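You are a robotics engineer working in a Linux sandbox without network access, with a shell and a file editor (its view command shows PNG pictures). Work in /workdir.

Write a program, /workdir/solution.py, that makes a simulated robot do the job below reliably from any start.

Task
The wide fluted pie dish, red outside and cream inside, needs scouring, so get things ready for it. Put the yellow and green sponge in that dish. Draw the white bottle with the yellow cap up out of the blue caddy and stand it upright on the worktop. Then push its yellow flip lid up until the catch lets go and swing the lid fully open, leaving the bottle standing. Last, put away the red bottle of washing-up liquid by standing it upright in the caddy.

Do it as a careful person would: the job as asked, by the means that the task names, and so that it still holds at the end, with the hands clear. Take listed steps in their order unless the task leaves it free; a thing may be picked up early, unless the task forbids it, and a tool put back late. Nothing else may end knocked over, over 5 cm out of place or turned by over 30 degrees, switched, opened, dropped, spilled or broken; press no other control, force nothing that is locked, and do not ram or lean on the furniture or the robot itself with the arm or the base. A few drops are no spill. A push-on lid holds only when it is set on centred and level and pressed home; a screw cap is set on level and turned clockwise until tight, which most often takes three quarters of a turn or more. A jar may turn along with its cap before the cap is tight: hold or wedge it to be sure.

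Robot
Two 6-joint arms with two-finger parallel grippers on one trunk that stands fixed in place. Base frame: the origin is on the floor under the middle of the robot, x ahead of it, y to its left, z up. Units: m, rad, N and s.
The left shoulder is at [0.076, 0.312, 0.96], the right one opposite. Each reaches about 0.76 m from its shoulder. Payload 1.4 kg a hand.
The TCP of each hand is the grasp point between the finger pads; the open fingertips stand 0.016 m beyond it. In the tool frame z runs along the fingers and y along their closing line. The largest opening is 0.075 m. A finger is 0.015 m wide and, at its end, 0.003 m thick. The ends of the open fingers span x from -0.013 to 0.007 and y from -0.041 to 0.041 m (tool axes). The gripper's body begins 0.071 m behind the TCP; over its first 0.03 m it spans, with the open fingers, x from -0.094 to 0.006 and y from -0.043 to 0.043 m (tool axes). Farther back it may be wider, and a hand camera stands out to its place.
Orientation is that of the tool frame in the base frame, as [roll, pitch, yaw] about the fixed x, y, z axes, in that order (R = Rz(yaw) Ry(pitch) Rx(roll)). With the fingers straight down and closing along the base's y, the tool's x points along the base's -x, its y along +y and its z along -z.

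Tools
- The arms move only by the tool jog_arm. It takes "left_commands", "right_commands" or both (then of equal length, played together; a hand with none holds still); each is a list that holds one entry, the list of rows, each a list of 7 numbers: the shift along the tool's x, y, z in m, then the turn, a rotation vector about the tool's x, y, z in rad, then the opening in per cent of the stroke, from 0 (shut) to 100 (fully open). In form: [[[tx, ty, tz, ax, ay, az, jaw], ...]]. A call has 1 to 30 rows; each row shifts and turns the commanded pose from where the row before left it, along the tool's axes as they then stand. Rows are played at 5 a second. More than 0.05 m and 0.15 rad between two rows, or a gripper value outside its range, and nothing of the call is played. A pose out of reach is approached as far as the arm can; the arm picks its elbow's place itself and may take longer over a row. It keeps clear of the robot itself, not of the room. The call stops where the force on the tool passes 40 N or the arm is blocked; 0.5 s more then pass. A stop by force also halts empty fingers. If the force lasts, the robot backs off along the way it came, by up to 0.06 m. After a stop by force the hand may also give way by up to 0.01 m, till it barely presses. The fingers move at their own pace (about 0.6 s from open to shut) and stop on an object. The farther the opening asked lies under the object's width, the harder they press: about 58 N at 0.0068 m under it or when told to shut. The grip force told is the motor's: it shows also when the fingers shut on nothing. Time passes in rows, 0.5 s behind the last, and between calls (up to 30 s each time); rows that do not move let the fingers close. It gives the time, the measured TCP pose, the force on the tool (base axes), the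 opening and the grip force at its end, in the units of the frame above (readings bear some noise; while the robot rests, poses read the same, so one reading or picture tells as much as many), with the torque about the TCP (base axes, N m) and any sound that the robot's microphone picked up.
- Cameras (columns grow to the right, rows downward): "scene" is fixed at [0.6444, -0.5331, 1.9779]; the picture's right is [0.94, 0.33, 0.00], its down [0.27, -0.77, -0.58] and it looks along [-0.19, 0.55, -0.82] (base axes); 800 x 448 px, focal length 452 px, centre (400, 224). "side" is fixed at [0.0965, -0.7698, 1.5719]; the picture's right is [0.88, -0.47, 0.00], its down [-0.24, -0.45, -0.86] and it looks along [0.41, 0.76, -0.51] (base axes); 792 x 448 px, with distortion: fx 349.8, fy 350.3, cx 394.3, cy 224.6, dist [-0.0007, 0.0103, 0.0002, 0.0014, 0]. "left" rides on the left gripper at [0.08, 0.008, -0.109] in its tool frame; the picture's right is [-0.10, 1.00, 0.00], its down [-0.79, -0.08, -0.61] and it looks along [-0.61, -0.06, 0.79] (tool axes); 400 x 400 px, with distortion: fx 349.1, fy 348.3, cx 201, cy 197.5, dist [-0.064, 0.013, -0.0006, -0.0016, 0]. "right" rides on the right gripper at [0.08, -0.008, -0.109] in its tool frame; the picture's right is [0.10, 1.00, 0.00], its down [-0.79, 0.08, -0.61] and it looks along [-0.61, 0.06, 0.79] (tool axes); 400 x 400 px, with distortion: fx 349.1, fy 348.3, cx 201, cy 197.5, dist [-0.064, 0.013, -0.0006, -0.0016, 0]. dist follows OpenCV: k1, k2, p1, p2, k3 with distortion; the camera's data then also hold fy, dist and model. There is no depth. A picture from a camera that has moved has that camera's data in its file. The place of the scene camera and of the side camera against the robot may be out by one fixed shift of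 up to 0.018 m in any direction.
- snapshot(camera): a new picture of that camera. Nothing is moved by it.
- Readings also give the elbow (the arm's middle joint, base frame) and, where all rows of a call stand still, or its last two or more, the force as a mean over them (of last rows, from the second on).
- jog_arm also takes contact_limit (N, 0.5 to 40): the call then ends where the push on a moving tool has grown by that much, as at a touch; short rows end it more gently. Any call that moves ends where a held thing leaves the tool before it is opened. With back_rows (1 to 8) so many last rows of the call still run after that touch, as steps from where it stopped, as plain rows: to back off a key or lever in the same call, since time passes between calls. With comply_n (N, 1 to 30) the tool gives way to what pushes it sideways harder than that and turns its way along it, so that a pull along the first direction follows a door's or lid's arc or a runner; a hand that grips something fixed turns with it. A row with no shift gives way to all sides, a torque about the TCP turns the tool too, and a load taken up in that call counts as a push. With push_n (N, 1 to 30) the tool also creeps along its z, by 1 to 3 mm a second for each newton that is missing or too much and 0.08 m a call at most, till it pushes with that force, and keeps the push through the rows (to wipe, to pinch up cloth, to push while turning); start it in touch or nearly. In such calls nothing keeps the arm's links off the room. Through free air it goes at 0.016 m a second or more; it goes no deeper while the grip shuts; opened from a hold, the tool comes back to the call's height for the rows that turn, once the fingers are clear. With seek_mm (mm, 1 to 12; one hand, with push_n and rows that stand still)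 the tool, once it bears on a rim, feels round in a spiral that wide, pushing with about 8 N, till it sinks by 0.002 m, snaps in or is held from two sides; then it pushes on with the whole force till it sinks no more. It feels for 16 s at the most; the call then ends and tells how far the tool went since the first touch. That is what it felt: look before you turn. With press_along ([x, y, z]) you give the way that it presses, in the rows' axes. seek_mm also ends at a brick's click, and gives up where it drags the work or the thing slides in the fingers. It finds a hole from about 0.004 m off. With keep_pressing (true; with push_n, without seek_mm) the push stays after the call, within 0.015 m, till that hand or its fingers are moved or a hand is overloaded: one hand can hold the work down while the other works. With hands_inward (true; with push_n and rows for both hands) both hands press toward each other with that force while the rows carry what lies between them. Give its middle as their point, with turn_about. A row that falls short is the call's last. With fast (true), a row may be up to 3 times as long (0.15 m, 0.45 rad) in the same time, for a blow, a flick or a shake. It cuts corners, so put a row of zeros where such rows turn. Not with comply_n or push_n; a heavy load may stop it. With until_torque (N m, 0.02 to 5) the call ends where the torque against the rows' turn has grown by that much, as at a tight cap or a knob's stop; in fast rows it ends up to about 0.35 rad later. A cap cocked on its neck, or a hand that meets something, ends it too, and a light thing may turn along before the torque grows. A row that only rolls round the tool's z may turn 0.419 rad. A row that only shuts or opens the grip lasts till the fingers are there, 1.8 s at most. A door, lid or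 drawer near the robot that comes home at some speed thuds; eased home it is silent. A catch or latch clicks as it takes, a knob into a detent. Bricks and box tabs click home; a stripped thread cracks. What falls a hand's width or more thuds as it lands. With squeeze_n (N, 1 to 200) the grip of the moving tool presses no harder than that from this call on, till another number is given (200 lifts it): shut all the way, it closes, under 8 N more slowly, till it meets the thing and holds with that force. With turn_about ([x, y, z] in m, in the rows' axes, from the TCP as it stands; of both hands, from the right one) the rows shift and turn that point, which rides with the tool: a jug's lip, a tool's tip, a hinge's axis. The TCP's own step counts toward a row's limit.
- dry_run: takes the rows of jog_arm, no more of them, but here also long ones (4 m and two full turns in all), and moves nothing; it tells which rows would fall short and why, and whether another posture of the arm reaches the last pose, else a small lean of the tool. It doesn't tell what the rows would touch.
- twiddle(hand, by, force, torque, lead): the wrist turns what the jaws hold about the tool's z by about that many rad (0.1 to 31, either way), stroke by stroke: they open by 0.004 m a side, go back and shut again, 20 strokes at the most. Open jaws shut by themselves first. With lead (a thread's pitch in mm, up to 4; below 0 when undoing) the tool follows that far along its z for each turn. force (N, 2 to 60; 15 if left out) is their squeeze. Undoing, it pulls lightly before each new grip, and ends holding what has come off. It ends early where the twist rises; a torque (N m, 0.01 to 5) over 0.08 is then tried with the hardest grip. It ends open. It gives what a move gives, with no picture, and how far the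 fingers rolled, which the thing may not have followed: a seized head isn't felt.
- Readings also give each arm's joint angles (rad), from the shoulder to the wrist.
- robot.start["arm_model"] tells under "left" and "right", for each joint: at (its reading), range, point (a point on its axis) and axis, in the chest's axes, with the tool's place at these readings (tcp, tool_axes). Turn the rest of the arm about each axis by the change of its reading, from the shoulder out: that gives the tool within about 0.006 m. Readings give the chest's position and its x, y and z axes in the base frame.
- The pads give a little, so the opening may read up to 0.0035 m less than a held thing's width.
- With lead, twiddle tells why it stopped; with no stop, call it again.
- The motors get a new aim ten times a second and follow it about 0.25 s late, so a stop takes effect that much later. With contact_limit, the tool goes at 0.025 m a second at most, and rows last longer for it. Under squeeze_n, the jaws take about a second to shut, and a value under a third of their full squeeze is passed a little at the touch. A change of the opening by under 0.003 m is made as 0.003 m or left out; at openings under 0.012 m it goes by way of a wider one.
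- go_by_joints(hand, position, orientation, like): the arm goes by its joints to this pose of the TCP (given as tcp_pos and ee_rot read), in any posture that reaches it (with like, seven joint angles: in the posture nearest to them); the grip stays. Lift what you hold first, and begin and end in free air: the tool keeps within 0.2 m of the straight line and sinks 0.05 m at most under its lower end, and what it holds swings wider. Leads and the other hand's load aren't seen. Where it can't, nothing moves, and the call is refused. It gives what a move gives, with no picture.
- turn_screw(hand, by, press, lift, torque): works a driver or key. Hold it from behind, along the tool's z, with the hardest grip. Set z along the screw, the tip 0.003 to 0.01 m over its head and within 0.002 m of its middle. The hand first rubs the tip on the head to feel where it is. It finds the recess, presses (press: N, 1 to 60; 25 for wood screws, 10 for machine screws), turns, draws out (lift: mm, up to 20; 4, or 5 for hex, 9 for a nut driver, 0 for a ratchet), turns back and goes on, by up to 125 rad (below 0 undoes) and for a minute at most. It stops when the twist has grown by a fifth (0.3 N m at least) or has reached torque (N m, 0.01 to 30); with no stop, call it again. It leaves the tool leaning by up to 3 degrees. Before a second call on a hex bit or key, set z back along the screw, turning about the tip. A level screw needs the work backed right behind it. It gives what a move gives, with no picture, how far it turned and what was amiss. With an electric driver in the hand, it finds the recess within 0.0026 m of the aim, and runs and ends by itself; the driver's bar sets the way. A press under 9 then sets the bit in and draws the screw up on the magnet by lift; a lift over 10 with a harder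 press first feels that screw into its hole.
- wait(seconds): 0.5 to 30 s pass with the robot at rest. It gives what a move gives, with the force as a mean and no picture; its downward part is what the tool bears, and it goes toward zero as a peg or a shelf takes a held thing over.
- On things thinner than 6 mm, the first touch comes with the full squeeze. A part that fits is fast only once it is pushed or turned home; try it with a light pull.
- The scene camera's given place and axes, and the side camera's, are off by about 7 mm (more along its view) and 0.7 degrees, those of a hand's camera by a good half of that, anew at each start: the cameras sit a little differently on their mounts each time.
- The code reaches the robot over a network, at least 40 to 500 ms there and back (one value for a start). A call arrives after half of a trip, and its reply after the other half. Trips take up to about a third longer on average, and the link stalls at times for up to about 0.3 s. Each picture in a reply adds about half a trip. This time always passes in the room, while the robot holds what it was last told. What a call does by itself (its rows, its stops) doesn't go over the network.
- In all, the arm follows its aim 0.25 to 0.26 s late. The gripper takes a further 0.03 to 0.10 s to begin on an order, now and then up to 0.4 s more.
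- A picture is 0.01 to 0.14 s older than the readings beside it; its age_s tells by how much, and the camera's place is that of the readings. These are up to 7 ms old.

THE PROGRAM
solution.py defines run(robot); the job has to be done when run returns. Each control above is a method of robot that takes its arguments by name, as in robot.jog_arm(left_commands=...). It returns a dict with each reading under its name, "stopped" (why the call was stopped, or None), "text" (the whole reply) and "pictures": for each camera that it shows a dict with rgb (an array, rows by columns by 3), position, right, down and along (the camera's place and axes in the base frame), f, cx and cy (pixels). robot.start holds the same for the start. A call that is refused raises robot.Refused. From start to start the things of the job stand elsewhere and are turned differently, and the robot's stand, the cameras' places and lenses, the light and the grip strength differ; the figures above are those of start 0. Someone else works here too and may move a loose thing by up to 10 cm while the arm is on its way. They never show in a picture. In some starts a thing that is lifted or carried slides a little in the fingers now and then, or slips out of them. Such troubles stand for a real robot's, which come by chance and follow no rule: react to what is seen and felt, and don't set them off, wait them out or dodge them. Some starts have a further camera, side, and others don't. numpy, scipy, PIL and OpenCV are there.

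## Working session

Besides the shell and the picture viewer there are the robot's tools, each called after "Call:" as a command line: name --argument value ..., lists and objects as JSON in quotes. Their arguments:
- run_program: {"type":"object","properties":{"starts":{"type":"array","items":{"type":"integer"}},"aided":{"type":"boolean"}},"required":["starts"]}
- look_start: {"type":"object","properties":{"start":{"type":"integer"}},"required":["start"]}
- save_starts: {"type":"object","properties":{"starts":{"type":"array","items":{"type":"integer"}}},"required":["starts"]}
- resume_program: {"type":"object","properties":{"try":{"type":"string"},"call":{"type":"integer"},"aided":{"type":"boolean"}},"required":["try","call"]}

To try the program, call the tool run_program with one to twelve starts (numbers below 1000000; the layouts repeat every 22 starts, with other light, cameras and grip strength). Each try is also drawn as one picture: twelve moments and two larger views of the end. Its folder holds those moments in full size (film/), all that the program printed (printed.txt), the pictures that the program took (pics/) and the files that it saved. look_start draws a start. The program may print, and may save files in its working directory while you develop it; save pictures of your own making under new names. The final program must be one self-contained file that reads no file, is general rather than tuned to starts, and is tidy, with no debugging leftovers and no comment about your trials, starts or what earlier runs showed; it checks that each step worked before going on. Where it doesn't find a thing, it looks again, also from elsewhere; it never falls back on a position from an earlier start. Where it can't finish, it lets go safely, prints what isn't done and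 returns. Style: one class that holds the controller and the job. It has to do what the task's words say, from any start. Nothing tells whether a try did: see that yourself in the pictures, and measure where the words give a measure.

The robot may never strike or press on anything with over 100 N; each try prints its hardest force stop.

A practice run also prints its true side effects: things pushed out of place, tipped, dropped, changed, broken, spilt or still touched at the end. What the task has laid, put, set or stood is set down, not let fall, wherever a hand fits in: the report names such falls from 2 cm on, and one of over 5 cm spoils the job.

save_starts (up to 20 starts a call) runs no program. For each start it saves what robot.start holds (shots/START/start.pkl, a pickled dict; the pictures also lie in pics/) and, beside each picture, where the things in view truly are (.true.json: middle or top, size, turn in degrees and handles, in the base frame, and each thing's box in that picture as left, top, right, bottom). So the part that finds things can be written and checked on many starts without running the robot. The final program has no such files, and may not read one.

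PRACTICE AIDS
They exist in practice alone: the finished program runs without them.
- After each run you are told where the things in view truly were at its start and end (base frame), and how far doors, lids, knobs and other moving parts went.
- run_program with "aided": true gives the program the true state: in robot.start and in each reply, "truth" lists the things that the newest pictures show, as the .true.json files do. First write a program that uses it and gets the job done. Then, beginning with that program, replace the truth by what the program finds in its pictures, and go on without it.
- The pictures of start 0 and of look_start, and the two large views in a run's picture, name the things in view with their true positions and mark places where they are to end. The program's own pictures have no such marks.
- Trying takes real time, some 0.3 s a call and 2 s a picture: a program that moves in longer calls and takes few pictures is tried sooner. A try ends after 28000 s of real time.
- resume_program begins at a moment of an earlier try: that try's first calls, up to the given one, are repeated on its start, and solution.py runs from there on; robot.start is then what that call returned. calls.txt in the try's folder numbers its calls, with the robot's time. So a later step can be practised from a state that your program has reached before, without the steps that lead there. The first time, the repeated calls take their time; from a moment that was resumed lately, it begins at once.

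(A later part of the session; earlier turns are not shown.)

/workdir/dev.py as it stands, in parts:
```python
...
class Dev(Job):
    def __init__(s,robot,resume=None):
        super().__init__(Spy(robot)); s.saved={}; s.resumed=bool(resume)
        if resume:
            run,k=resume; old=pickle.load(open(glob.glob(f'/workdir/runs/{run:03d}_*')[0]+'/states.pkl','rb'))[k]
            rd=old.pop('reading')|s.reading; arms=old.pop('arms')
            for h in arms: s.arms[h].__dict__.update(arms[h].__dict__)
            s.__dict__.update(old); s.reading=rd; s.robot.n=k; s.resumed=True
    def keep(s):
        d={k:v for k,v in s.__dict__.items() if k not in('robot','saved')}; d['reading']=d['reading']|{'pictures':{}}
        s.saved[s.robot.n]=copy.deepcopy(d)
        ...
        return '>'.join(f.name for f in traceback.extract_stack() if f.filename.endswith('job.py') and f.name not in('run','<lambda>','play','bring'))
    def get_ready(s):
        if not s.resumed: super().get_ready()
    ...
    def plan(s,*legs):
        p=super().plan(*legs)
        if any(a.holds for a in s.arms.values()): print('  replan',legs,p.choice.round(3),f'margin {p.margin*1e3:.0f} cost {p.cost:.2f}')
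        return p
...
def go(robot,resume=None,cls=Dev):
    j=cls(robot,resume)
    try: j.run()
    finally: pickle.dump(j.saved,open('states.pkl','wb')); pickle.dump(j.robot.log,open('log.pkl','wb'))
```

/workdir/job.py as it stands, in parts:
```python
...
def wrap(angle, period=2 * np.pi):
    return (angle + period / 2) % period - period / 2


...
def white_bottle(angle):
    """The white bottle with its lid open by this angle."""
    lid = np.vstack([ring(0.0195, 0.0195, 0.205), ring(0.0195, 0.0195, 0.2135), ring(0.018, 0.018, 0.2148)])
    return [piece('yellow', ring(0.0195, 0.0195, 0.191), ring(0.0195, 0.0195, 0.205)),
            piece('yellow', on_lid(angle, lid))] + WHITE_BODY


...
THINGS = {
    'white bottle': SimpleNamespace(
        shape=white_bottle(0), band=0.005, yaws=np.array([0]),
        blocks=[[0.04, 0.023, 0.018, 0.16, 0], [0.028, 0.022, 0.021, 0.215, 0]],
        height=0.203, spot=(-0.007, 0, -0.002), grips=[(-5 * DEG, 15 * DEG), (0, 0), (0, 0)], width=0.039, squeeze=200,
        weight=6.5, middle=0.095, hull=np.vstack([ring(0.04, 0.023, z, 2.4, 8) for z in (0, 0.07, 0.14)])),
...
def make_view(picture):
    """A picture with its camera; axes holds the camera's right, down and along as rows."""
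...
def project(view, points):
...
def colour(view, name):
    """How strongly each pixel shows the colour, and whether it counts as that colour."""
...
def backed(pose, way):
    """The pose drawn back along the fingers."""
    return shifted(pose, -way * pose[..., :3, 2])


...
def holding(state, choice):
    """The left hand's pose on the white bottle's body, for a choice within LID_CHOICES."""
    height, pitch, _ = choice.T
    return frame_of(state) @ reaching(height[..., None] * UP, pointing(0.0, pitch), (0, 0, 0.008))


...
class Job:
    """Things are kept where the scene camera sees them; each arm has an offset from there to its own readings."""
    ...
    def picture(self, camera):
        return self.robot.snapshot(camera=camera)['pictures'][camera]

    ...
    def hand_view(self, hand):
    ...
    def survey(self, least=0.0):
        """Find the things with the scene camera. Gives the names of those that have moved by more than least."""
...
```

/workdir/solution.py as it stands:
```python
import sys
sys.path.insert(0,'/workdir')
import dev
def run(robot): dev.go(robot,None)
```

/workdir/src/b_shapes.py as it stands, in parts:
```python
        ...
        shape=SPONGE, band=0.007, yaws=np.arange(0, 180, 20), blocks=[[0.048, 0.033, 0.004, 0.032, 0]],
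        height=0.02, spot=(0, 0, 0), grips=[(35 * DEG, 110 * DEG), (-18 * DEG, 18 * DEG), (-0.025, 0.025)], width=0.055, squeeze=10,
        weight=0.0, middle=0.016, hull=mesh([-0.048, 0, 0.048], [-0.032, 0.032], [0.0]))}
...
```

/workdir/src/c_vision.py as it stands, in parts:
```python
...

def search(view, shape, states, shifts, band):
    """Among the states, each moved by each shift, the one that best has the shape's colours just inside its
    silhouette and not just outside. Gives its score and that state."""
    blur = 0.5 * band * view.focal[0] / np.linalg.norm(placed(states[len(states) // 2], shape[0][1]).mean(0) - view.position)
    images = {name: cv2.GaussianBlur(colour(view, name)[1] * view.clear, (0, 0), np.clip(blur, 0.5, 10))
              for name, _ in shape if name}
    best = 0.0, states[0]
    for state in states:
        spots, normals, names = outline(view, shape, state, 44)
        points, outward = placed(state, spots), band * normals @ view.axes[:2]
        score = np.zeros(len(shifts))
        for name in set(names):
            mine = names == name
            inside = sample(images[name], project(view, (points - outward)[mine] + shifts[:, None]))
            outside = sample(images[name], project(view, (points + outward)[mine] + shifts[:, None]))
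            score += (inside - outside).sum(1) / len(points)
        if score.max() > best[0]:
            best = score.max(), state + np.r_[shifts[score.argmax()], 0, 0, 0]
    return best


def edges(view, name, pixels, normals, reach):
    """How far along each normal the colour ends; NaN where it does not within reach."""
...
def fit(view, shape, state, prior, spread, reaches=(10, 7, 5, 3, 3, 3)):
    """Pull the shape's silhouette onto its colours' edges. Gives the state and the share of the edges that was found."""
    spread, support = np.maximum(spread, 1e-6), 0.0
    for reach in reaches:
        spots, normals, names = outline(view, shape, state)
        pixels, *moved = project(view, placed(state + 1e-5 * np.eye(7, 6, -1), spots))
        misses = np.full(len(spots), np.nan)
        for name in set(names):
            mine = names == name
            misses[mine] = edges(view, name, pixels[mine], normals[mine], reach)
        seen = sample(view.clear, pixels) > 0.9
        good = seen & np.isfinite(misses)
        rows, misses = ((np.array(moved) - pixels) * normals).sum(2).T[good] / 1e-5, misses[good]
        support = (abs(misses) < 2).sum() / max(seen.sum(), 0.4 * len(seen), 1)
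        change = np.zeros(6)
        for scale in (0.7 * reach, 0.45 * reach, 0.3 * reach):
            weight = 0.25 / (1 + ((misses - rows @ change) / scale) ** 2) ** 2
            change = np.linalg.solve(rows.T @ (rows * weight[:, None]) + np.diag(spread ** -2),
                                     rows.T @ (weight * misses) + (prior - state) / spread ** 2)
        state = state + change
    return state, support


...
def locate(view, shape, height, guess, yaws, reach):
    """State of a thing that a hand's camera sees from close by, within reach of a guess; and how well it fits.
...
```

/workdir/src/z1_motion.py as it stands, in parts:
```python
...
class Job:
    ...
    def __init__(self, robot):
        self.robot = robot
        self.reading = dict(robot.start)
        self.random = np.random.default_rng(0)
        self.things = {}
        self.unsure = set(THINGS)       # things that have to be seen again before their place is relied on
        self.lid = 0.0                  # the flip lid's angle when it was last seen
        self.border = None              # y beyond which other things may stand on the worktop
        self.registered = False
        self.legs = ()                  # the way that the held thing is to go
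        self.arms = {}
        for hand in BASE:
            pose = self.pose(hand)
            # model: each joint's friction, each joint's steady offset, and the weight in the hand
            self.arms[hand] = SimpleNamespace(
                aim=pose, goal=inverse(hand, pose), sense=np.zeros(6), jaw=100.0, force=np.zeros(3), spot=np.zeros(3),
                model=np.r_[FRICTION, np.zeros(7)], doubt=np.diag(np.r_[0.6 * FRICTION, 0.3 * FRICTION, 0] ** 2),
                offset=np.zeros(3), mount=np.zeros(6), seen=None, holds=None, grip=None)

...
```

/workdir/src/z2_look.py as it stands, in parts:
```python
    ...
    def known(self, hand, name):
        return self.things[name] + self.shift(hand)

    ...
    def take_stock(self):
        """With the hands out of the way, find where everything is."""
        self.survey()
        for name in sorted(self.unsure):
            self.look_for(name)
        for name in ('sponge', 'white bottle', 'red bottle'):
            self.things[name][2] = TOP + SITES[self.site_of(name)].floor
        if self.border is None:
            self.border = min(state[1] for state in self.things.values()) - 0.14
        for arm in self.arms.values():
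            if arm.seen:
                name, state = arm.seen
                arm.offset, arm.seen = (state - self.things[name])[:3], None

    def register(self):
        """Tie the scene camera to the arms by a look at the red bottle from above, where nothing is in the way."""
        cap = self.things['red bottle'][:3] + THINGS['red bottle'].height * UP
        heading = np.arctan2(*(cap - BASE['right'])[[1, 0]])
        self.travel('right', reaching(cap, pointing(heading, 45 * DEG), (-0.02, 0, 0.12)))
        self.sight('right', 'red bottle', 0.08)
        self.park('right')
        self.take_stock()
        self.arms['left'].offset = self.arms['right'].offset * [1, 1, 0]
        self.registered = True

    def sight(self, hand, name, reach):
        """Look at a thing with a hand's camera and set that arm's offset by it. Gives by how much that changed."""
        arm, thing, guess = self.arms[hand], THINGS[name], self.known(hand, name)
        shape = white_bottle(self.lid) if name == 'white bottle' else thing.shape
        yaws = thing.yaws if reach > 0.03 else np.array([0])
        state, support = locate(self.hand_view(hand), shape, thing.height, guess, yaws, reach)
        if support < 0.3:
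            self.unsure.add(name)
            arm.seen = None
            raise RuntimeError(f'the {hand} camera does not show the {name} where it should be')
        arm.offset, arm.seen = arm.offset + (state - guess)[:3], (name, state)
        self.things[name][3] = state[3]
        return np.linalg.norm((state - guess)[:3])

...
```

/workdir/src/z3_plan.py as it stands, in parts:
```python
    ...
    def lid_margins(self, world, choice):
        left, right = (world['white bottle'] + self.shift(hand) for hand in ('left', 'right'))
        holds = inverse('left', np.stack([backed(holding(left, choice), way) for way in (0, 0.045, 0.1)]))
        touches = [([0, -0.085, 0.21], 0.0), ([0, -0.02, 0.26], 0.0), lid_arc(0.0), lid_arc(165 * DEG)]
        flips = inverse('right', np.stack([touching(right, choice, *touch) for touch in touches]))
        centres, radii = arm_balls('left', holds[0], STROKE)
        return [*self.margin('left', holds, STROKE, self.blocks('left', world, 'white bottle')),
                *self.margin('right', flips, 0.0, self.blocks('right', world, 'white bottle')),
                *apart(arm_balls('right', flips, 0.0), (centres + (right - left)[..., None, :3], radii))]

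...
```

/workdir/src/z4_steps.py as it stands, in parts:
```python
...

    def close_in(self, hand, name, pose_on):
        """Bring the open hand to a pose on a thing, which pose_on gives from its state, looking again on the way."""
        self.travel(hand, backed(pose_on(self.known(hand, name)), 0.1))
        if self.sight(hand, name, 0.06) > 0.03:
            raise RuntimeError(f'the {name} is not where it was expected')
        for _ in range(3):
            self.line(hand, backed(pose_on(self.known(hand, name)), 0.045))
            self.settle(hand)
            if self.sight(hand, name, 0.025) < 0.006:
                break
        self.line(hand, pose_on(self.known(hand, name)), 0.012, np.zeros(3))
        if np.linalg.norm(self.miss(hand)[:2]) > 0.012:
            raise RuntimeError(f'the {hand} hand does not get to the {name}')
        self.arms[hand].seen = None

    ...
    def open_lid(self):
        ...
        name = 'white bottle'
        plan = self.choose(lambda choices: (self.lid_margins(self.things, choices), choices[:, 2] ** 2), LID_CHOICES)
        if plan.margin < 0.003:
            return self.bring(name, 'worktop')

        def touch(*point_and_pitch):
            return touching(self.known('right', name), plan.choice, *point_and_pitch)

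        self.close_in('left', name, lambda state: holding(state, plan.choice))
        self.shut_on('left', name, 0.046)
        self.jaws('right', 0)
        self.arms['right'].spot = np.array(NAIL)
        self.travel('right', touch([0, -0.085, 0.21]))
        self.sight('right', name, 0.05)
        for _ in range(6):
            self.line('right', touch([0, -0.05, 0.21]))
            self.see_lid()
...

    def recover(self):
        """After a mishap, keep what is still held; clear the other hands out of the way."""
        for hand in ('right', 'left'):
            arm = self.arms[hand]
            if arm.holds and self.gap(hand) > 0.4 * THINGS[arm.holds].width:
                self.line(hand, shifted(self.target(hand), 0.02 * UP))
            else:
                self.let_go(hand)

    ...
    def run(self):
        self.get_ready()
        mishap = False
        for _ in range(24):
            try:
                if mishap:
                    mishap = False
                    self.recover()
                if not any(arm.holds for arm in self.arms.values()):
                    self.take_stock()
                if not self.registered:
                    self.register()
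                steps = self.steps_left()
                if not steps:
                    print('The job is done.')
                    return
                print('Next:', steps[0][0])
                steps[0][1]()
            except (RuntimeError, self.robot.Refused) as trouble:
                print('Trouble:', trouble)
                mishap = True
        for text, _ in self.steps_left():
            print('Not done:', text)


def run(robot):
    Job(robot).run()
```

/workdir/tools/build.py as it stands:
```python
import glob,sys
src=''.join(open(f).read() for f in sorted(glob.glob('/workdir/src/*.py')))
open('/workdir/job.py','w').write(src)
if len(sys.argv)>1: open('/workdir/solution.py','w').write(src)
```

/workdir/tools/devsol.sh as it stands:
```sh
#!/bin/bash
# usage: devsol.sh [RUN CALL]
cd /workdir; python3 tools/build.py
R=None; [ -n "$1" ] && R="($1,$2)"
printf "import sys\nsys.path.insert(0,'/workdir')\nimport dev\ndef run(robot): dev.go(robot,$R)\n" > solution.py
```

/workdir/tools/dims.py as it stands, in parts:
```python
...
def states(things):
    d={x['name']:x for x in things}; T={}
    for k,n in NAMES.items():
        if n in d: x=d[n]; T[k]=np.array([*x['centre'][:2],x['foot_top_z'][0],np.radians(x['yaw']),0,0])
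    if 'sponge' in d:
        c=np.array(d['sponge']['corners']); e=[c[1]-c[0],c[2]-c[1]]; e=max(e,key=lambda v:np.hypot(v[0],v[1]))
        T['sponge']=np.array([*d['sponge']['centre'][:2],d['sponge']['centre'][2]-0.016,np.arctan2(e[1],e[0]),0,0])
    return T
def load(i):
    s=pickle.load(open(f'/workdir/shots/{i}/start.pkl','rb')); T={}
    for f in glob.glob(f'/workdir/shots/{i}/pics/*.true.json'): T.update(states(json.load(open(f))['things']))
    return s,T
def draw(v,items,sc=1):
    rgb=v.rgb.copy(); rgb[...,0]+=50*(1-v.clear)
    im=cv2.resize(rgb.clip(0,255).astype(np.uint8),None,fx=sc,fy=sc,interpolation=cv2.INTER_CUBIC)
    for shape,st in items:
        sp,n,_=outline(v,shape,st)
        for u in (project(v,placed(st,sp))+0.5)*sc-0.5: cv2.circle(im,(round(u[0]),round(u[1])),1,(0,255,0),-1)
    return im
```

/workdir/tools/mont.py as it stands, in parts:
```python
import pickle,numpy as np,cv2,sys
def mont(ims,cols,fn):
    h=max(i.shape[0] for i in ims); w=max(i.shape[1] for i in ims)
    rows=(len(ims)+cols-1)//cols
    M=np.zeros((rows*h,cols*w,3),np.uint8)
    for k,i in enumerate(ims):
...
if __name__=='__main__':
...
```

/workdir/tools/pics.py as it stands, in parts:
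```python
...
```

View /workdir/runs/015_start0/film.png

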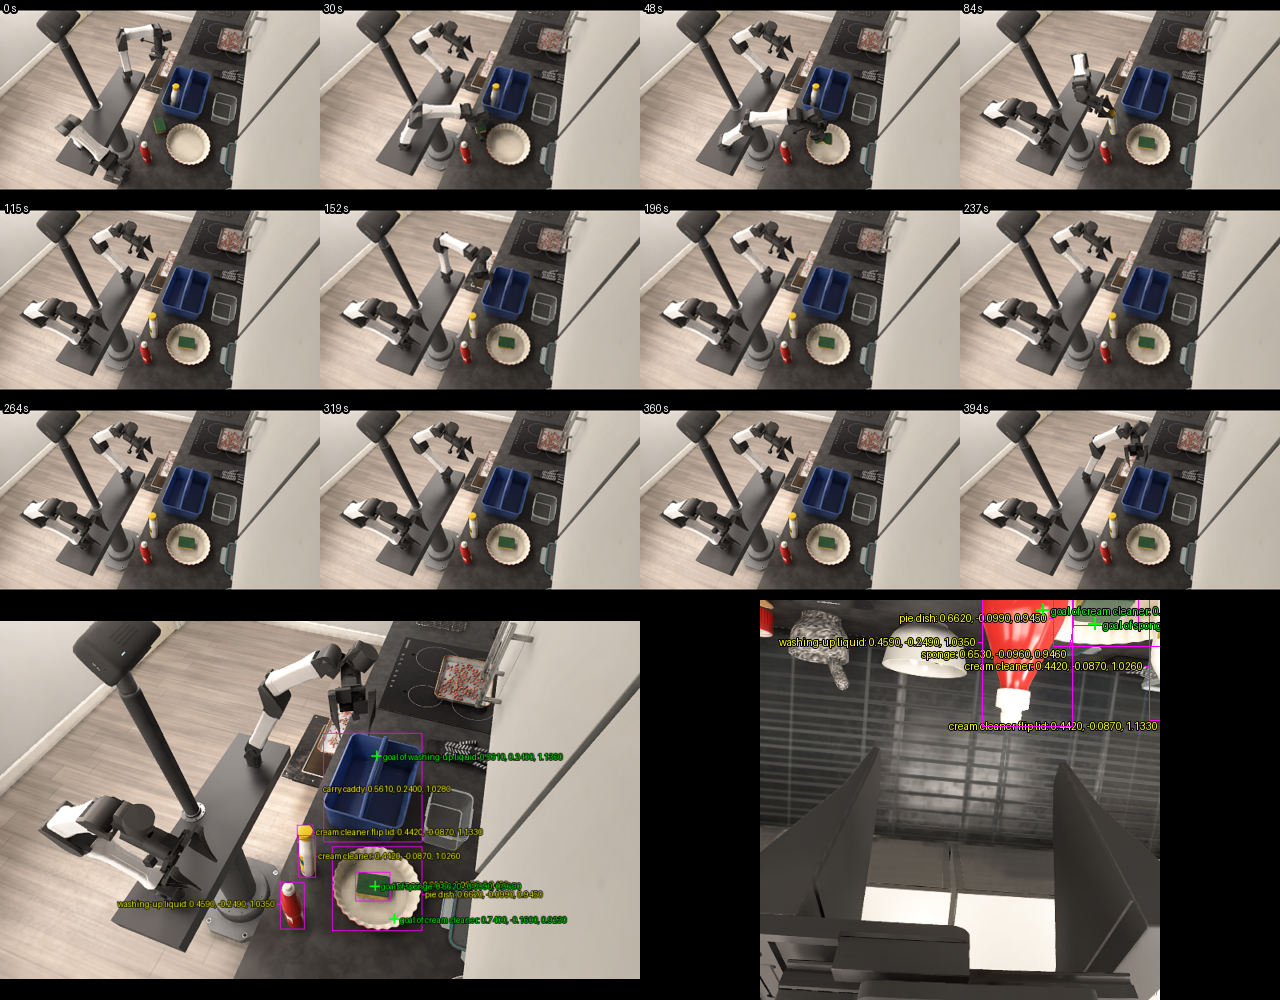

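```bash
cd /workdir; python3 tools/pics.py 015 left,right 4 1 1-66
```

```text
5
```

View /workdir/view/p.png

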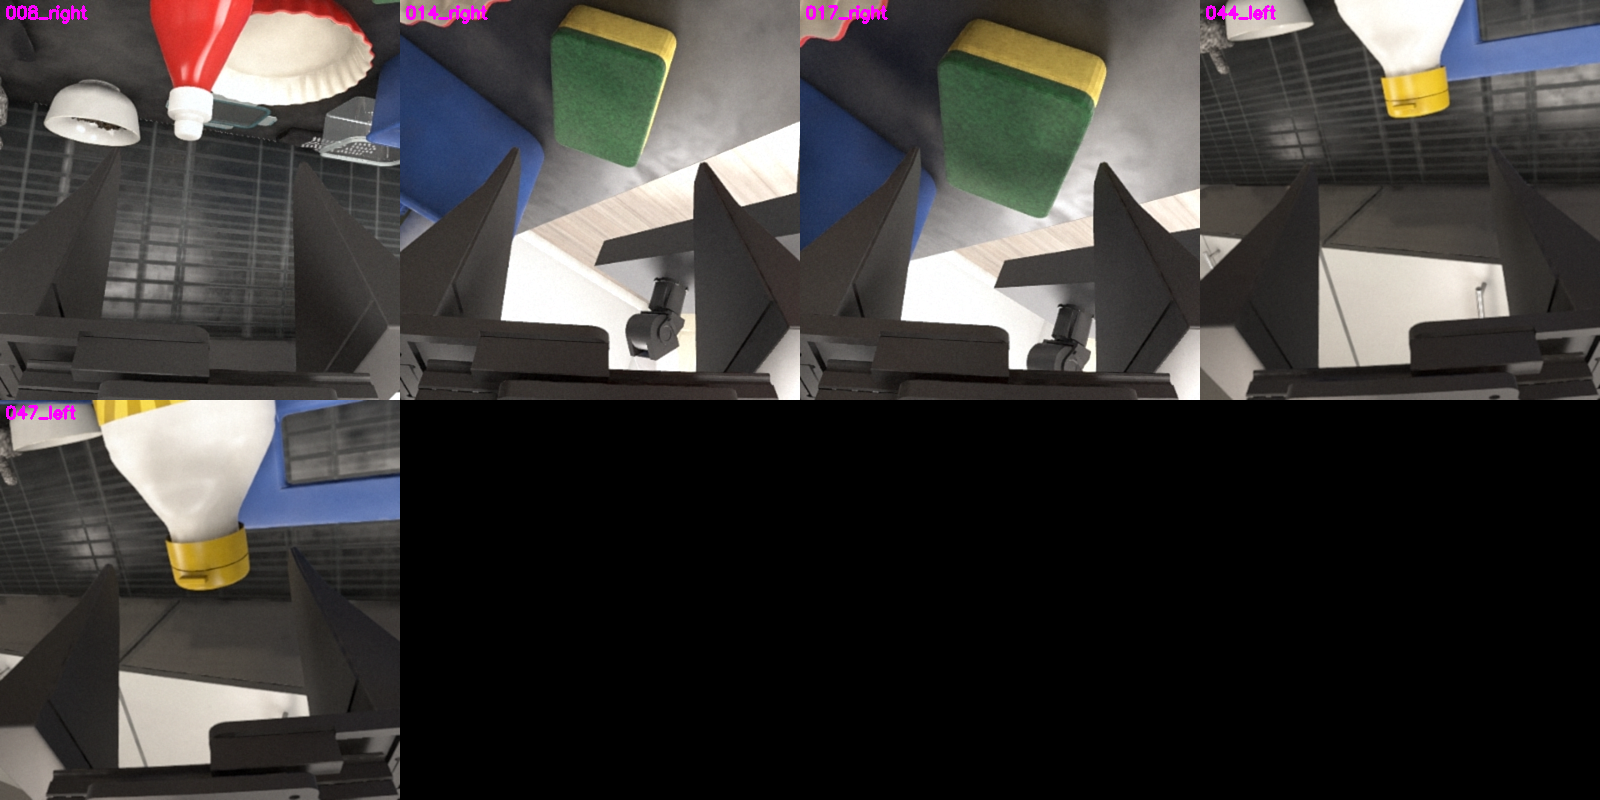

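```bash
cd /workdir; python3 tools/pics.py 015 left,right 4 1 66-120; head -20 runs/015_start0/calls.txt | cut -c1-150
```

```text
8
1 1.9 s jog_arm
2 4.3 s jog_arm
3 6.8 s jog_arm
4 9.6 s jog_arm
5 9.7 s snapshot
6 14.0 s jog_arm
7 14.1 s snapshot
8 17.0 s jog_arm
9 17.1 s snapshot
10 25.1 s jog_arm
11 25.2 s snapshot
12 27.2 s jog_arm
13 28.2 s jog_arm
14 28.3 s snapshot
15 30.2 s jog_arm
16 33.6 s jog_arm
17 35.9 s jog_arm
18 37.2 s jog_arm
19 37.4 s snapshot
20 44.3 s jog_arm
```

View /workdir/view/p.png

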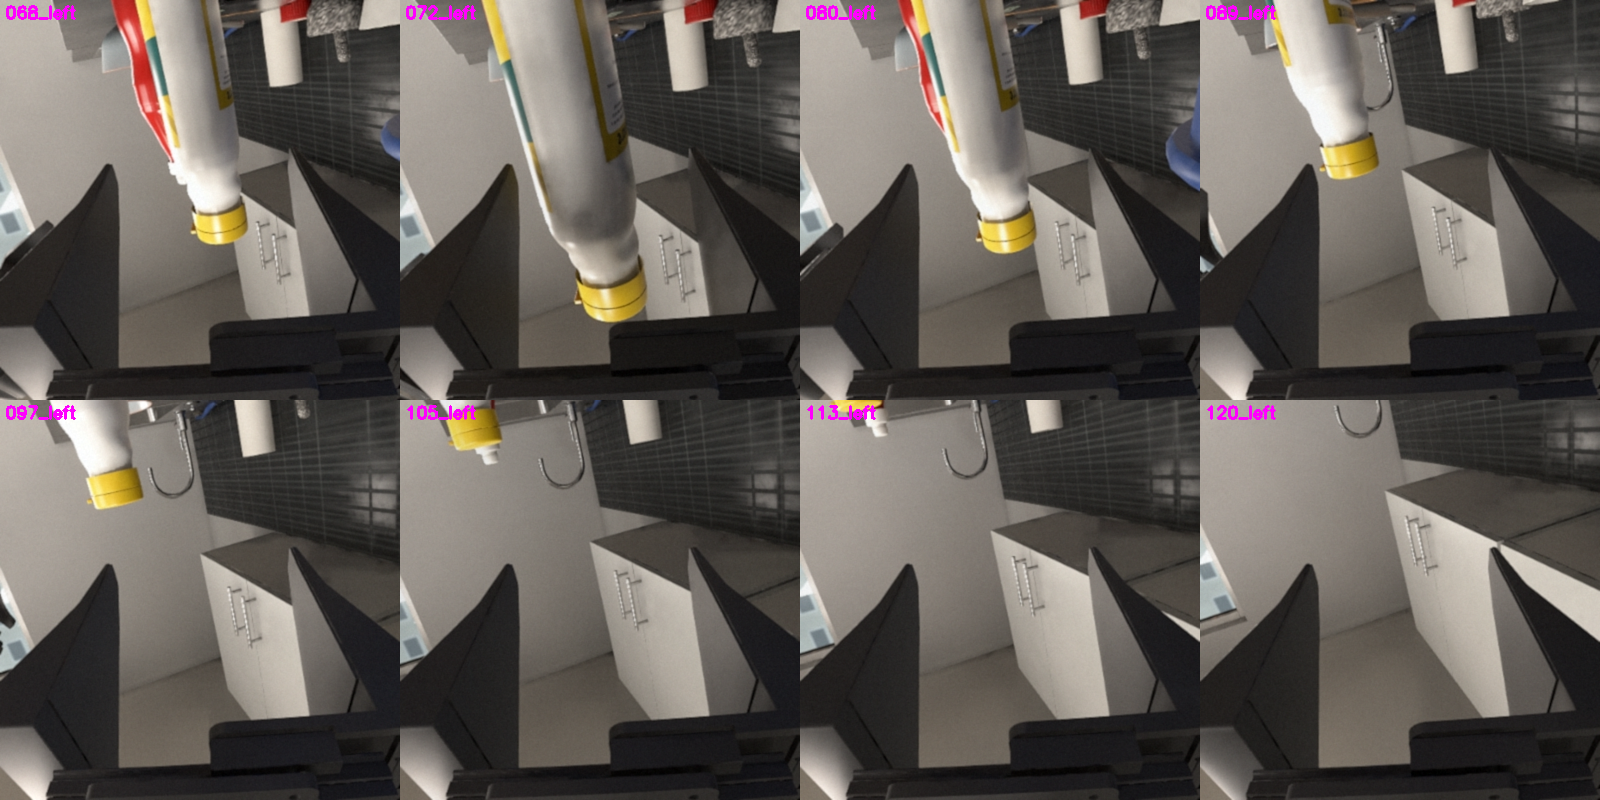

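```bash
cd /workdir; df -h . | tail -1; ls runs/015_start0 runs/015_start0/pics | head -60; cat runs/015_start0/pics/068_left.json; du -sh runs/015_start0
```

```text
/dev/vda        252G  1.9G   80G   3% /
runs/015_start0:
calls.txt
film
film.png
log.pkl
pics
printed.txt
solution.py
states.pkl

runs/015_start0/pics:
000_left.json
000_left.png
000_right.json
000_right.png
000_scene.json
000_scene.png
000_side.json
000_side.png
006_scene.json
006_scene.png
008_right.json
008_right.png
011_scene.json
011_scene.png
014_right.json
014_right.png
017_right.json
017_right.png
024_scene.json
024_scene.png
027_scene.json
027_scene.png
029_scene.json
029_scene.png
031_scene.json
031_scene.png
042_scene.json
042_scene.png
044_left.json
044_left.png
047_left.json
047_left.png
053_scene.json
053_scene.png
056_scene.json
056_scene.png
066_scene.json
066_scene.png
068_left.json
068_left.png
072_left.json
072_left.png
078_scene.json
078_scene.png
080_left.json
080_left.png
087_scene.json
087_scene.png
089_left.json
{"position": [0.3656, 0.1367, 1.006], "right": [0.9325, 0.3499, 0.09], "down": [-0.208, 0.3163, 0.9256], "along": [0.2954, -0.8818, 0.3677], "f": 349.1, "cx": 201.0, "cy": 197.5, "fy": 348.3, "dist": [-0.064, 0.013, -0.0006, -0.0016, 0], "model": "radial", "age_s": 0.023}31M	runs/015_start0
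```

```bash
cd /workdir; cat > tools/replay.py <<'E'
"""iterate over the snapshots of a dev run: yields (call, camera, Job with the state just before, truth states, lid)"""
from dims import *
import copy,job,re,os
KEY=dict(white='white bottle',red='red bottle')
def mm(v): return '('+','.join(f'{x*1e3:.0f}' for x in v)+')'
class R:
    class Refused(Exception): pass
def shots(run):
    d=glob.glob(f'/workdir/runs/{run:03d}_*')[0]; S=pickle.load(open(d+'/states.pkl','rb')); L=pickle.load(open(d+'/log.pkl','rb'))
    files=sorted(f for f in glob.glob(d+'/pics/*.png') if not os.path.basename(f).startswith('000'))
    calls=[int(l.split()[0]) for l in open(d+'/calls.txt') if 'snapshot' in l]
    first=min(S); calls=[c for c in calls if c>first-1]; files=files[-len(calls):]
    truth={}; reps=dict(L); done=-1
    for c,f in zip(calls,files):
        for n,rep in L:
            if n<=c and rep.get('truth'):
                t=rep['truth']
                for x in (t['things'] if isinstance(t,dict) else t): truth[x['name']]=x
        T={KEY.get(k,k):v for k,v in states(list(truth.values())).items()}
        k=max(n for n in S if n<c); old=copy.deepcopy(S[k]); r=R(); r.start=old['reading']; j=Job(r)
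        arms=old.pop('arms')
        for h in arms: j.arms[h].__dict__.update(arms[h].__dict__)
        j.__dict__.update(old)
        p=json.load(open(f[:-4]+'.json')); p['rgb']=cv2.imread(f)[:,:,::-1].copy(); j.picture=lambda c,p=p:p
        yield c,f[:-4].split('_')[-1],j,T,truth.get('cream cleaner flip lid',{}).get('now')
E
cat > /tmp/t.py <<'E'
import sys; sys.path.insert(0,'/workdir/tools')
from replay import *
ims=[]
for c,cam,j,T,lid in shots(15):
    if c in(55,58,65,72):
        v=j.hand_view(cam); t=T['white bottle']
        ims+= [draw(v,[(white_bottle(0),t)])]+[np.dstack([colour(v,'yellow')[1],colour(v,'pale')[1],colour(v,'red')[1]]).astype(np.uint8)*255]
    if c in(19,21):
        v=make_view(j.picture(0)); t=T['white bottle']; im=draw(v,[(white_bottle(0),t)],4); u=(project(v,t[:3]+[0,0,.15])*4).astype(int)
        m=cv2.resize(np.dstack([colour(v,'yellow')[1],colour(v,'pale')[1],colour(v,'red')[1]]).astype(np.uint8)*255,None,fx=4,fy=4)
        ims+=[x[u[1]-200:u[1]+200,u[0]-200:u[0]+200] for x in(im,m)]
mont(ims,4,'/workdir/view/p.png')
E
python3 /tmp/t.py
```

```text
(no output)
```

View /workdir/view/p.png

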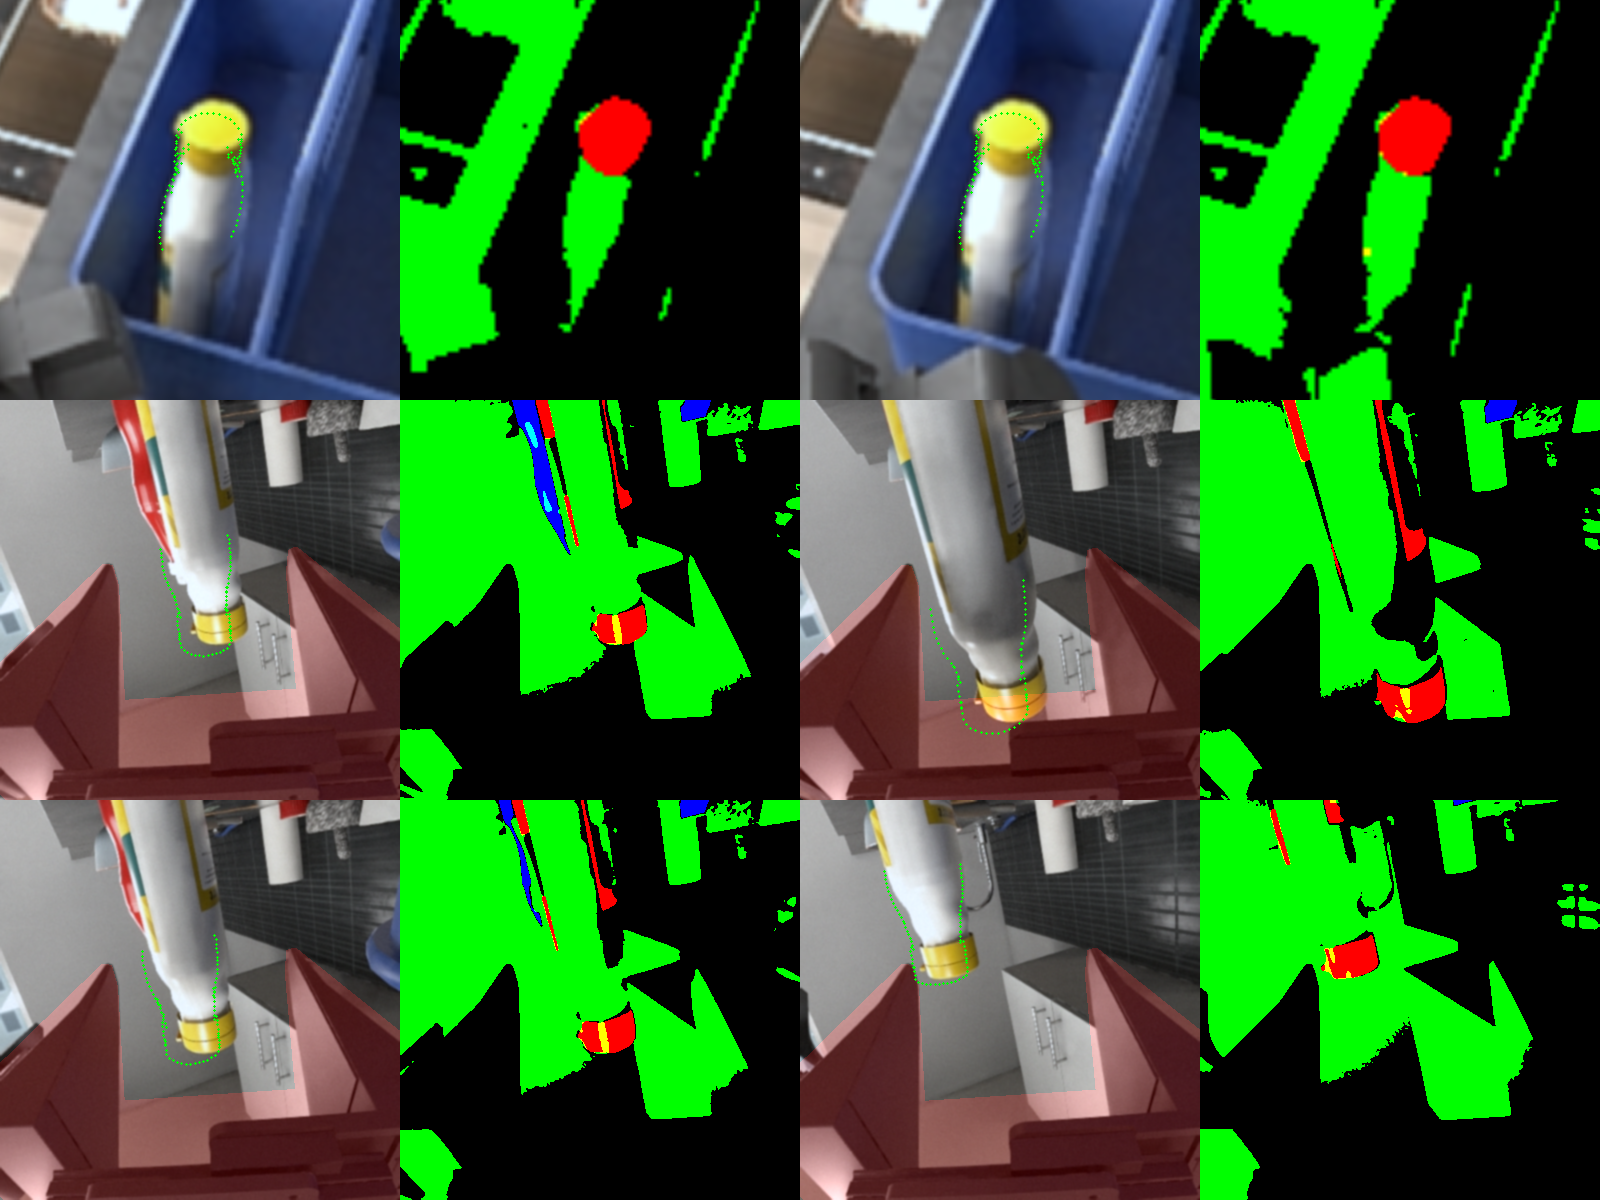

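```bash
cd /workdir; cat > tools/ed.py <<'E'
def sub(f,a,b):
    f='/workdir/src/'+f if '/' not in f else f
    s=open(f).read(); assert s.count(a)==1,(f,a,s.count(a)); open(f,'w').write(s.replace(a,b))
E
python3 - <<'E'
import sys; sys.path.insert(0,'tools')
from ed import sub
f='c_vision.py'
sub(f,'''def search(view, shape, states, shifts, band):''','''def shares(names):
    """How much each point of an outline counts; pale ones count little, since walls and shade mimic their edges."""
    weights = np.array([(0.25 if name == 'pale' else 1) / (names == name).sum() for name in names])
    return weights / weights.sum()


def search(view, shape, states, shifts, band):''')
sub(f,"            score += (inside - outside).sum(1) / len(points)\n","            score += (inside - outside) @ shares(names)[mine]\n")
sub(f,'''        support = (abs(misses) < 2).sum() / max(seen.sum(), 0.4 * len(seen), 1)
''','''        share = shares(names)
        support = share[good][abs(misses) < 2].sum() / max(share[seen].sum(), 0.4)
''')
sub(f,"            weight = 0.25 / (1 + ((misses - rows @ change) / scale) ** 2) ** 2\n","            weight = 0.25 * len(share) * share[good] / (1 + ((misses - rows @ change) / scale) ** 2) ** 2\n")
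E
python3 tools/build.py
cat > /tmp/t.py <<'E'
import sys; sys.path.insert(0,'/workdir/tools')
from replay import *
ims=[]
for c,cam,j,T,lid in shots(15):
    if c>100: break
    if cam=='scene':
        j.unsure=set(THINGS)-{a.holds for a in j.arms.values()}; j.survey(); print(c,'scene',*[n[0]+mm((v-T[n])[:2])+f'{np.degrees(wrap(v[3]-T[n][3],np.pi)):.0f}' for n,v in j.things.items()],j.unsure); continue
    n='red bottle' if c==7 else 'sponge' if c<30 else 'white bottle'
    v=j.hand_view(cam); t=T[n]; th=THINGS[n]; o=[]
    for k in range(3):
        g=t+np.r_[np.random.uniform(-.03,.03,3),0.05,0,0]; s,sup=locate(v,th.shape,th.height,g,th.yaws,0.06); o.append(mm((s-t)[:3])+f' {np.degrees(wrap(s[3]-t[3],np.pi)):.0f} {sup:.2f}')
    print(c,cam,n,*o)
E
python3 /tmp/t.py
```

```text
5 scene w(-1,14)-0 r(0,9)-2 c(1,14)-0 d(-3,7)2 s(1,9)-1 set()
7 right red bottle (-1,-1,-3) 0 0.88 (-2,-1,-3) -61 0.84 (-2,-1,-3) -60 0.84
9 scene w(-0,11)-0 r(-0,9)-1 c(1,14)-0 d(4,7)2 s(1,9)-1 set()
11 right sponge (-2,2,-5) -1 0.94 (-2,2,-5) -1 0.94 (-2,2,-5) -1 0.93
14 right sponge (-1,1,-4) -1 0.97 (-1,1,-4) -1 0.96 (-1,1,-4) -1 0.97
19 scene w(-0,11)0 r(-0,9)-1 c(1,14)-0 d(-2,6)2 s(2,5)-1 set()
21 scene w(-0,11)0 r(-0,8)-1 c(1,15)-0 d(5,7)2 s(6,8)-74 set()
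23 scene w(-0,11)0 r(-0,9)-1 c(1,15)-0 d(4,6)2 s(5,10)-74 set()
25 scene w(-1,11)0 r(-0,9)-1 c(1,15)0 d(4,7)2 s(5,10)-74 set()
34 scene w(-0,11)0 r(-0,9)-1 c(1,14)-0 d(-2,6)2 s(1,1)-2 set()
36 left white bottle (2,2,-11) 2 1.00 (2,2,-11) 2 1.00 (2,2,-11) 2 1.00
38 left white bottle (4,4,-10) 1 0.94 (4,4,-10) 1 0.94 (4,4,-10) 1 0.94
43 scene w(-1,-5)-1 r(-0,9)-1 c(2,14)-0 d(-1,6)2 s(0,8)-0 set()
45 scene w(2,-2)-24 r(-0,9)-1 c(1,14)0 d(-1,6)2 s(0,8)-1 set()
53 scene w(-1,9)-2 r(-0,9)-1 c(1,14)-0 d(-1,6)2 s(0,8)-0 set()
55 left white bottle (17,-7,-2) 3 0.74 (16,-6,-3) 3 0.74 (16,-6,-2) 3 0.74
58 left white bottle (10,5,-19) 4 0.49 (10,6,-19) 4 0.45 (10,5,-19) 4 0.48
63 scene w(-1,9)-2 r(-0,9)-1 c(1,14)-0 d(-1,5)2 s(0,8)-0 set()
65 left white bottle (14,-4,-3) 2 0.73 (14,-4,-3) 3 0.73 (14,-3,-3) 3 0.73
70 scene w(-0,9)-0 r(-0,9)-1 c(1,14)-0 d(-1,5)2 s(0,8)-0 set()
72 left white bottle (11,-8,-1) 2 0.69 (11,-10,-0) 3 0.69 (11,-9,-1) 2 0.69
77 scene w(-1,9)-2 r(-0,9)-1 c(1,14)-0 d(-0,5)2 s(0,8)-0 set()
79 left white bottle (5,-10,-1) 2 0.78 (6,-12,-1) 2 0.77 (6,-12,-1) 2 0.77
84 scene w(-1,9)-1 r(-0,9)-1 c(1,14)-0 d(-3,8)2 s(0,8)-0 set()
86 left white bottle (2,2,2) 3 0.97 (2,2,2) 3 0.94 (2,0,2) 3 0.98
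91 scene w(-1,9)-3 r(-0,9)-1 c(1,14)-0 d(4,7)2 s(0,8)-1 set()
93 left white bottle (-1,-14,2) 3 0.88 (-2,6,5) 3 0.90 (-1,-10,3) 3 0.87
97 scene w(-1,9)-4 r(-0,9)-2 c(1,14)-0 d(-2,6)2 s(0,8)-0 set()
99 left white bottle (-24,13,-21) 3 0.00 (-0,0,-5) 3 0.00 (-25,-1,-3) 3 0.00
```

```bash
cd /workdir; python3 - <<'E'
import sys; sys.path.insert(0,'tools')
from ed import sub
f='z4_steps.py'
sub(f,'''    def close_in(self, hand, name, pose_on):''','''    def close_in(self, hand, name, pose_on, near=0.045):''')
sub(f,"backed(pose_on(self.known(hand, name)), 0.1))","backed(pose_on(self.known(hand, name)), near + 0.05))")
sub(f,"backed(pose_on(self.known(hand, name)), 0.045))","backed(pose_on(self.known(hand, name)), near))")
sub(f,"lambda state: holding(state, plan.choice))","lambda state: holding(state, plan.choice), 0.075)")
sub('z3_plan.py',"backed(holding(left, choice), way) for way in (0, 0.045, 0.1)","backed(holding(left, choice), way) for way in (0, 0.06, 0.125)")
f='z2_look.py'
sub(f,"yaws = thing.yaws if reach > 0.03 else np.array([0])","yaws = thing.yaws if name == 'sponge' and reach > 0.03 else np.array([0])")
sub(f,"        if support < 0.3:\n","        if support < 0.35 or np.linalg.norm((state - guess)[:3]) > 1.5 * reach + 0.01:\n")
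sub(f,'''            if arm.seen:
                name, state = arm.seen
                arm.offset, arm.seen = (state - self.things[name])[:3], None
''','''            if arm.seen:
                name, state = arm.seen
                arm.offset, arm.seen = (state - self.things[name])[:3], None
            if self.usual_offset is not None:
                arm.offset = np.clip(arm.offset, self.usual_offset - 0.035, self.usual_offset + 0.035)
''')
sub(f,'''        self.arms['left'].offset = self.arms['right'].offset * [1, 1, 0]
        self.registered = True
''','''        self.arms['left'].offset = self.usual_offset = self.arms['right'].offset * [1, 1, 0]
''')
sub('z1_motion.py',"        self.registered = False\n","        self.usual_offset = None\n")
sub('z4_steps.py',"if not self.registered:","if self.usual_offset is None:")
sub('b_shapes.py',"width=0.055, squeeze=10","width=0.042, squeeze=10")
E
python3 - <<'E'
import sys; sys.path.insert(0,'/workdir/tools')
from ed import sub
sub('/workdir/dev.py',"s.resumed=True\n","s.resumed=True\n            if s.usual_offset is None and old.get('registered'): s.usual_offset=s.arms['right'].offset*[1,1,0]\n")
sub('/workdir/dev.py',"    def recover" if False else "    def get_ready(s):","    def recover(s):\n        s.troubles=getattr(s,'troubles',0)+1\n        if s.troubles>LIMIT: raise SystemExit('too many troubles')\n        super().recover()\n    def get_ready(s):")
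sub('/workdir/dev.py',"def mm(v)","LIMIT=3\ndef mm(v)")
sub('/workdir/dev.py',"    try: j.run()\n","    try: j.run()\n    except SystemExit as e: print(e)\n")
E
tools/devsol.sh 15 52
```

```text
(no output)
```

Call:
resume_program --try "015_start0" --call 52 --aided true

```text
start 0: the program ran to its end; ended at 264 s after 109 calls; force stops 0; side effects: cream cleaner is still touched; picture: runs/016_start0/film.png
truly, at the start (base frame, m): sponge middle [0.463, -0.034, 0.939]; pie dish middle [0.662, -0.099, 0.945], turned -92.0 degrees; cream cleaner middle [0.502, 0.15, 1.03], turned -90.0 degrees; main worktop top [0.74, -0.16, 0.923], turned -90.0 degrees; cream cleaner flip lid middle [0.502, 0.15, 1.137], turned to -0.0 degrees (shut 0.0, open 150.0); washing-up liquid middle [0.459, -0.249, 1.035], turned -48.0 degrees; carry caddy middle [0.561, 0.24, 1.028], turned -90.0 degrees; grey-blue bowl middle [0.511, -0.55, 0.965], turned -90.0 degrees; kitchen scale tare button middle [0.65, -0.595, 0.942], slid to -0.0 (shut 0.0, open 0.002)
truly, at the end (base frame, m): sponge middle [0.653, -0.096, 0.946]; pie dish middle [0.662, -0.099, 0.945], turned -92.0 degrees; cream cleaner middle [0.488, -0.063, 1.026], turned -58.0 degrees; main worktop top [0.74, -0.16, 0.923], turned -90.0 degrees; cream cleaner flip lid middle [0.486, -0.064, 1.134], turned to -0.0 degrees (shut 0.0, open 150.0); washing-up liquid middle [0.459, -0.249, 1.035], turned -48.0 degrees; carry caddy middle [0.561, 0.24, 1.028], turned -90.0 degrees; front lid clip middle [0.875, -0.09, 0.929], turned to 0.0 degrees (shut 0.0, open 90.0); clear clip box middle [0.821, 0.2, 0.969], turned -90.0 degrees
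truly, parts that move: cream cleaner flip lid turns from 0 (shut) to 150 (open) degrees: -0 at the start, -0 to -0 on the way, -0 at the end; kitchen scale tare button slides from 0 (shut) to 2 (open) mm: -0 at the start, -0 to -0 on the way, -0 at the end; cutlery drawer slides from 0 (shut) to 420 (open) mm: 0 at the start, 0 to 0 on the way, 0 at the end; oven function knob turns from 0 (shut) to 315 (open) degrees: 135 at the start, 135 to 135 on the way, 135 at the end; front lid clip turns from 0 (shut) to 90 (open) degrees: 0 at the start, 0 to 0 on the way, 0 at the end; right lid clip turns from 0 (shut) to 90 (open) degrees: 0 at the start, 0 to 0 on the way, 0 at the end; left lid clip turns from 0 (shut) to 90 (open) degrees: 0 at the start, 0 to 0 on the way, 0 at the end; back lid clip turns from 0 (shut) to 90 (open) degrees: 0 at the start, 0 to 0 on the way, 0 at the end
ap=0.0
[140] sight R white bottle (0.496,-0.081,0.923,-62) sup 0.76 offset (34,-8,0) vs true (28,-1,0) 2
[141] 242.6 R open_lid>line p=(437,-111,1134) hp=25,-0 e=(0,-0,0) 0.4d aim=(1,1,5) w=0.0 gap=0.0
[142] lid 10 true -0.0
[143] 244.4 R open_lid>pop_lid>line p=(449,-103,1131) hp=25,-1 e=(-3,-1,9) 1.6d aim=(4,2,-4) w=0.0 gap=0.0
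[144] 245.4 R open_lid>pop_lid>settle p=(449,-103,1131) hp=25,-1 e=(-2,-0,9) 1.6d aim=(4,2,-12) w=0.0 gap=0.0
[145] 246.4 R open_lid>pop_lid>settle p=(450,-102,1131) hp=25,-2 e=(-2,-0,8) 1.7d aim=(5,2,-16) w=0.0 gap=0.0
[146] 247.5 R open_lid>pop_lid>settle p=(450,-102,1130) hp=25,-2 e=(-2,0,8) 1.6d aim=(5,1,-19) w=0.0 gap=0.0
[147] sight R white bottle (0.495,-0.075,0.918,-63) sup 0.44 offset (34,-2,-5) vs true (20,-1,-5) -2
[148] 249.1 R open_lid>pop_lid>line p=(452,-99,1130) hp=23,-3 e=(2,-4,13) 2.8d aim=(1,5,-30) w=0.0 gap=0.0
[149] 250.2 R open_lid>pop_lid>settle p=(452,-98,1129) hp=23,-3 e=(1,-3,12) 2.8d aim=(-2,6,-40) w=0.0 gap=0.0
[150] 251.2 R open_lid>pop_lid>settle p=(451,-98,1126) hp=23,-2 e=(1,-3,9) 1.9d aim=(-3,8,-43) w=0.0 gap=0.0
[151] 252.2 R open_lid>pop_lid>settle p=(450,-93,1096) hp=24,4 e=(-1,2,-21) 4.2d aim=(-2,4,-17) w=0.0 gap=0.0
[152] sight R white bottle (0.513,-0.080,0.925,-64) sup 0.46 offset (52,-6,2) vs true (36,-8,2) -3
[153] 253.8 R open_lid>pop_lid>line p=(461,-90,1097) hp=26,5 e=(-7,9,-28) 6.1d aim=(10,-6,9) w=0.0 gap=0.0
[154] 254.8 R open_lid>pop_lid>settle p=(462,-91,1098) hp=26,5 e=(-7,8,-26) 5.8d aim=(12,-12,31) w=0.0 gap=0.0
[155] 255.8 R open_lid>pop_lid>settle p=(469,-101,1110) hp=23,3 e=(1,-2,-14) 2.6d aim=(6,-8,33) w=0.0 gap=0.0
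[156] 256.9 R open_lid>pop_lid>settle p=(471,-100,1113) hp=22,2 e=(2,-1,-11) 2.6d aim=(1,-2,37) w=0.0 gap=0.0
[157] sight R white bottle (0.501,-0.073,0.922,-65) sup 0.48 offset (39,0,-1) vs true (17,-6,-0) -6
[158] 259.1 R open_lid>pop_lid>line p=(476,-95,1112) hp=19,2 e=(8,-10,-9) 3.4d aim=(0,8,27) w=0.0 gap=0.0
[159] 260.5 R open_lid>pop_lid p=(476,-95,1114) hp=20,2 e=(7,-9,-12) 3.4d aim=(-9,8,66) w=0.0 gap=0.0
[160] 261.9 R open_lid>pop_lid p=(476,-95,1115) hp=19,2 e=(7,-10,-11) 3.4d aim=(-14,6,88) w=0.0 gap=0.0
  !!stopped 161 stopped in row 4 (right hand): the arm was blocked; the commanded pose is now the measured one
[161] 263.8 R open_lid>pop_lid p=(478,-97,1108) hp=19,3 e=(0,0,0) 0.0d aim=(0,0,0) w=0.0 gap=0.0
Trouble: the right arm stopped: stopped in row 4 (right hand): the arm was blocked; the commanded pose is now the measured one
too many troubles
```

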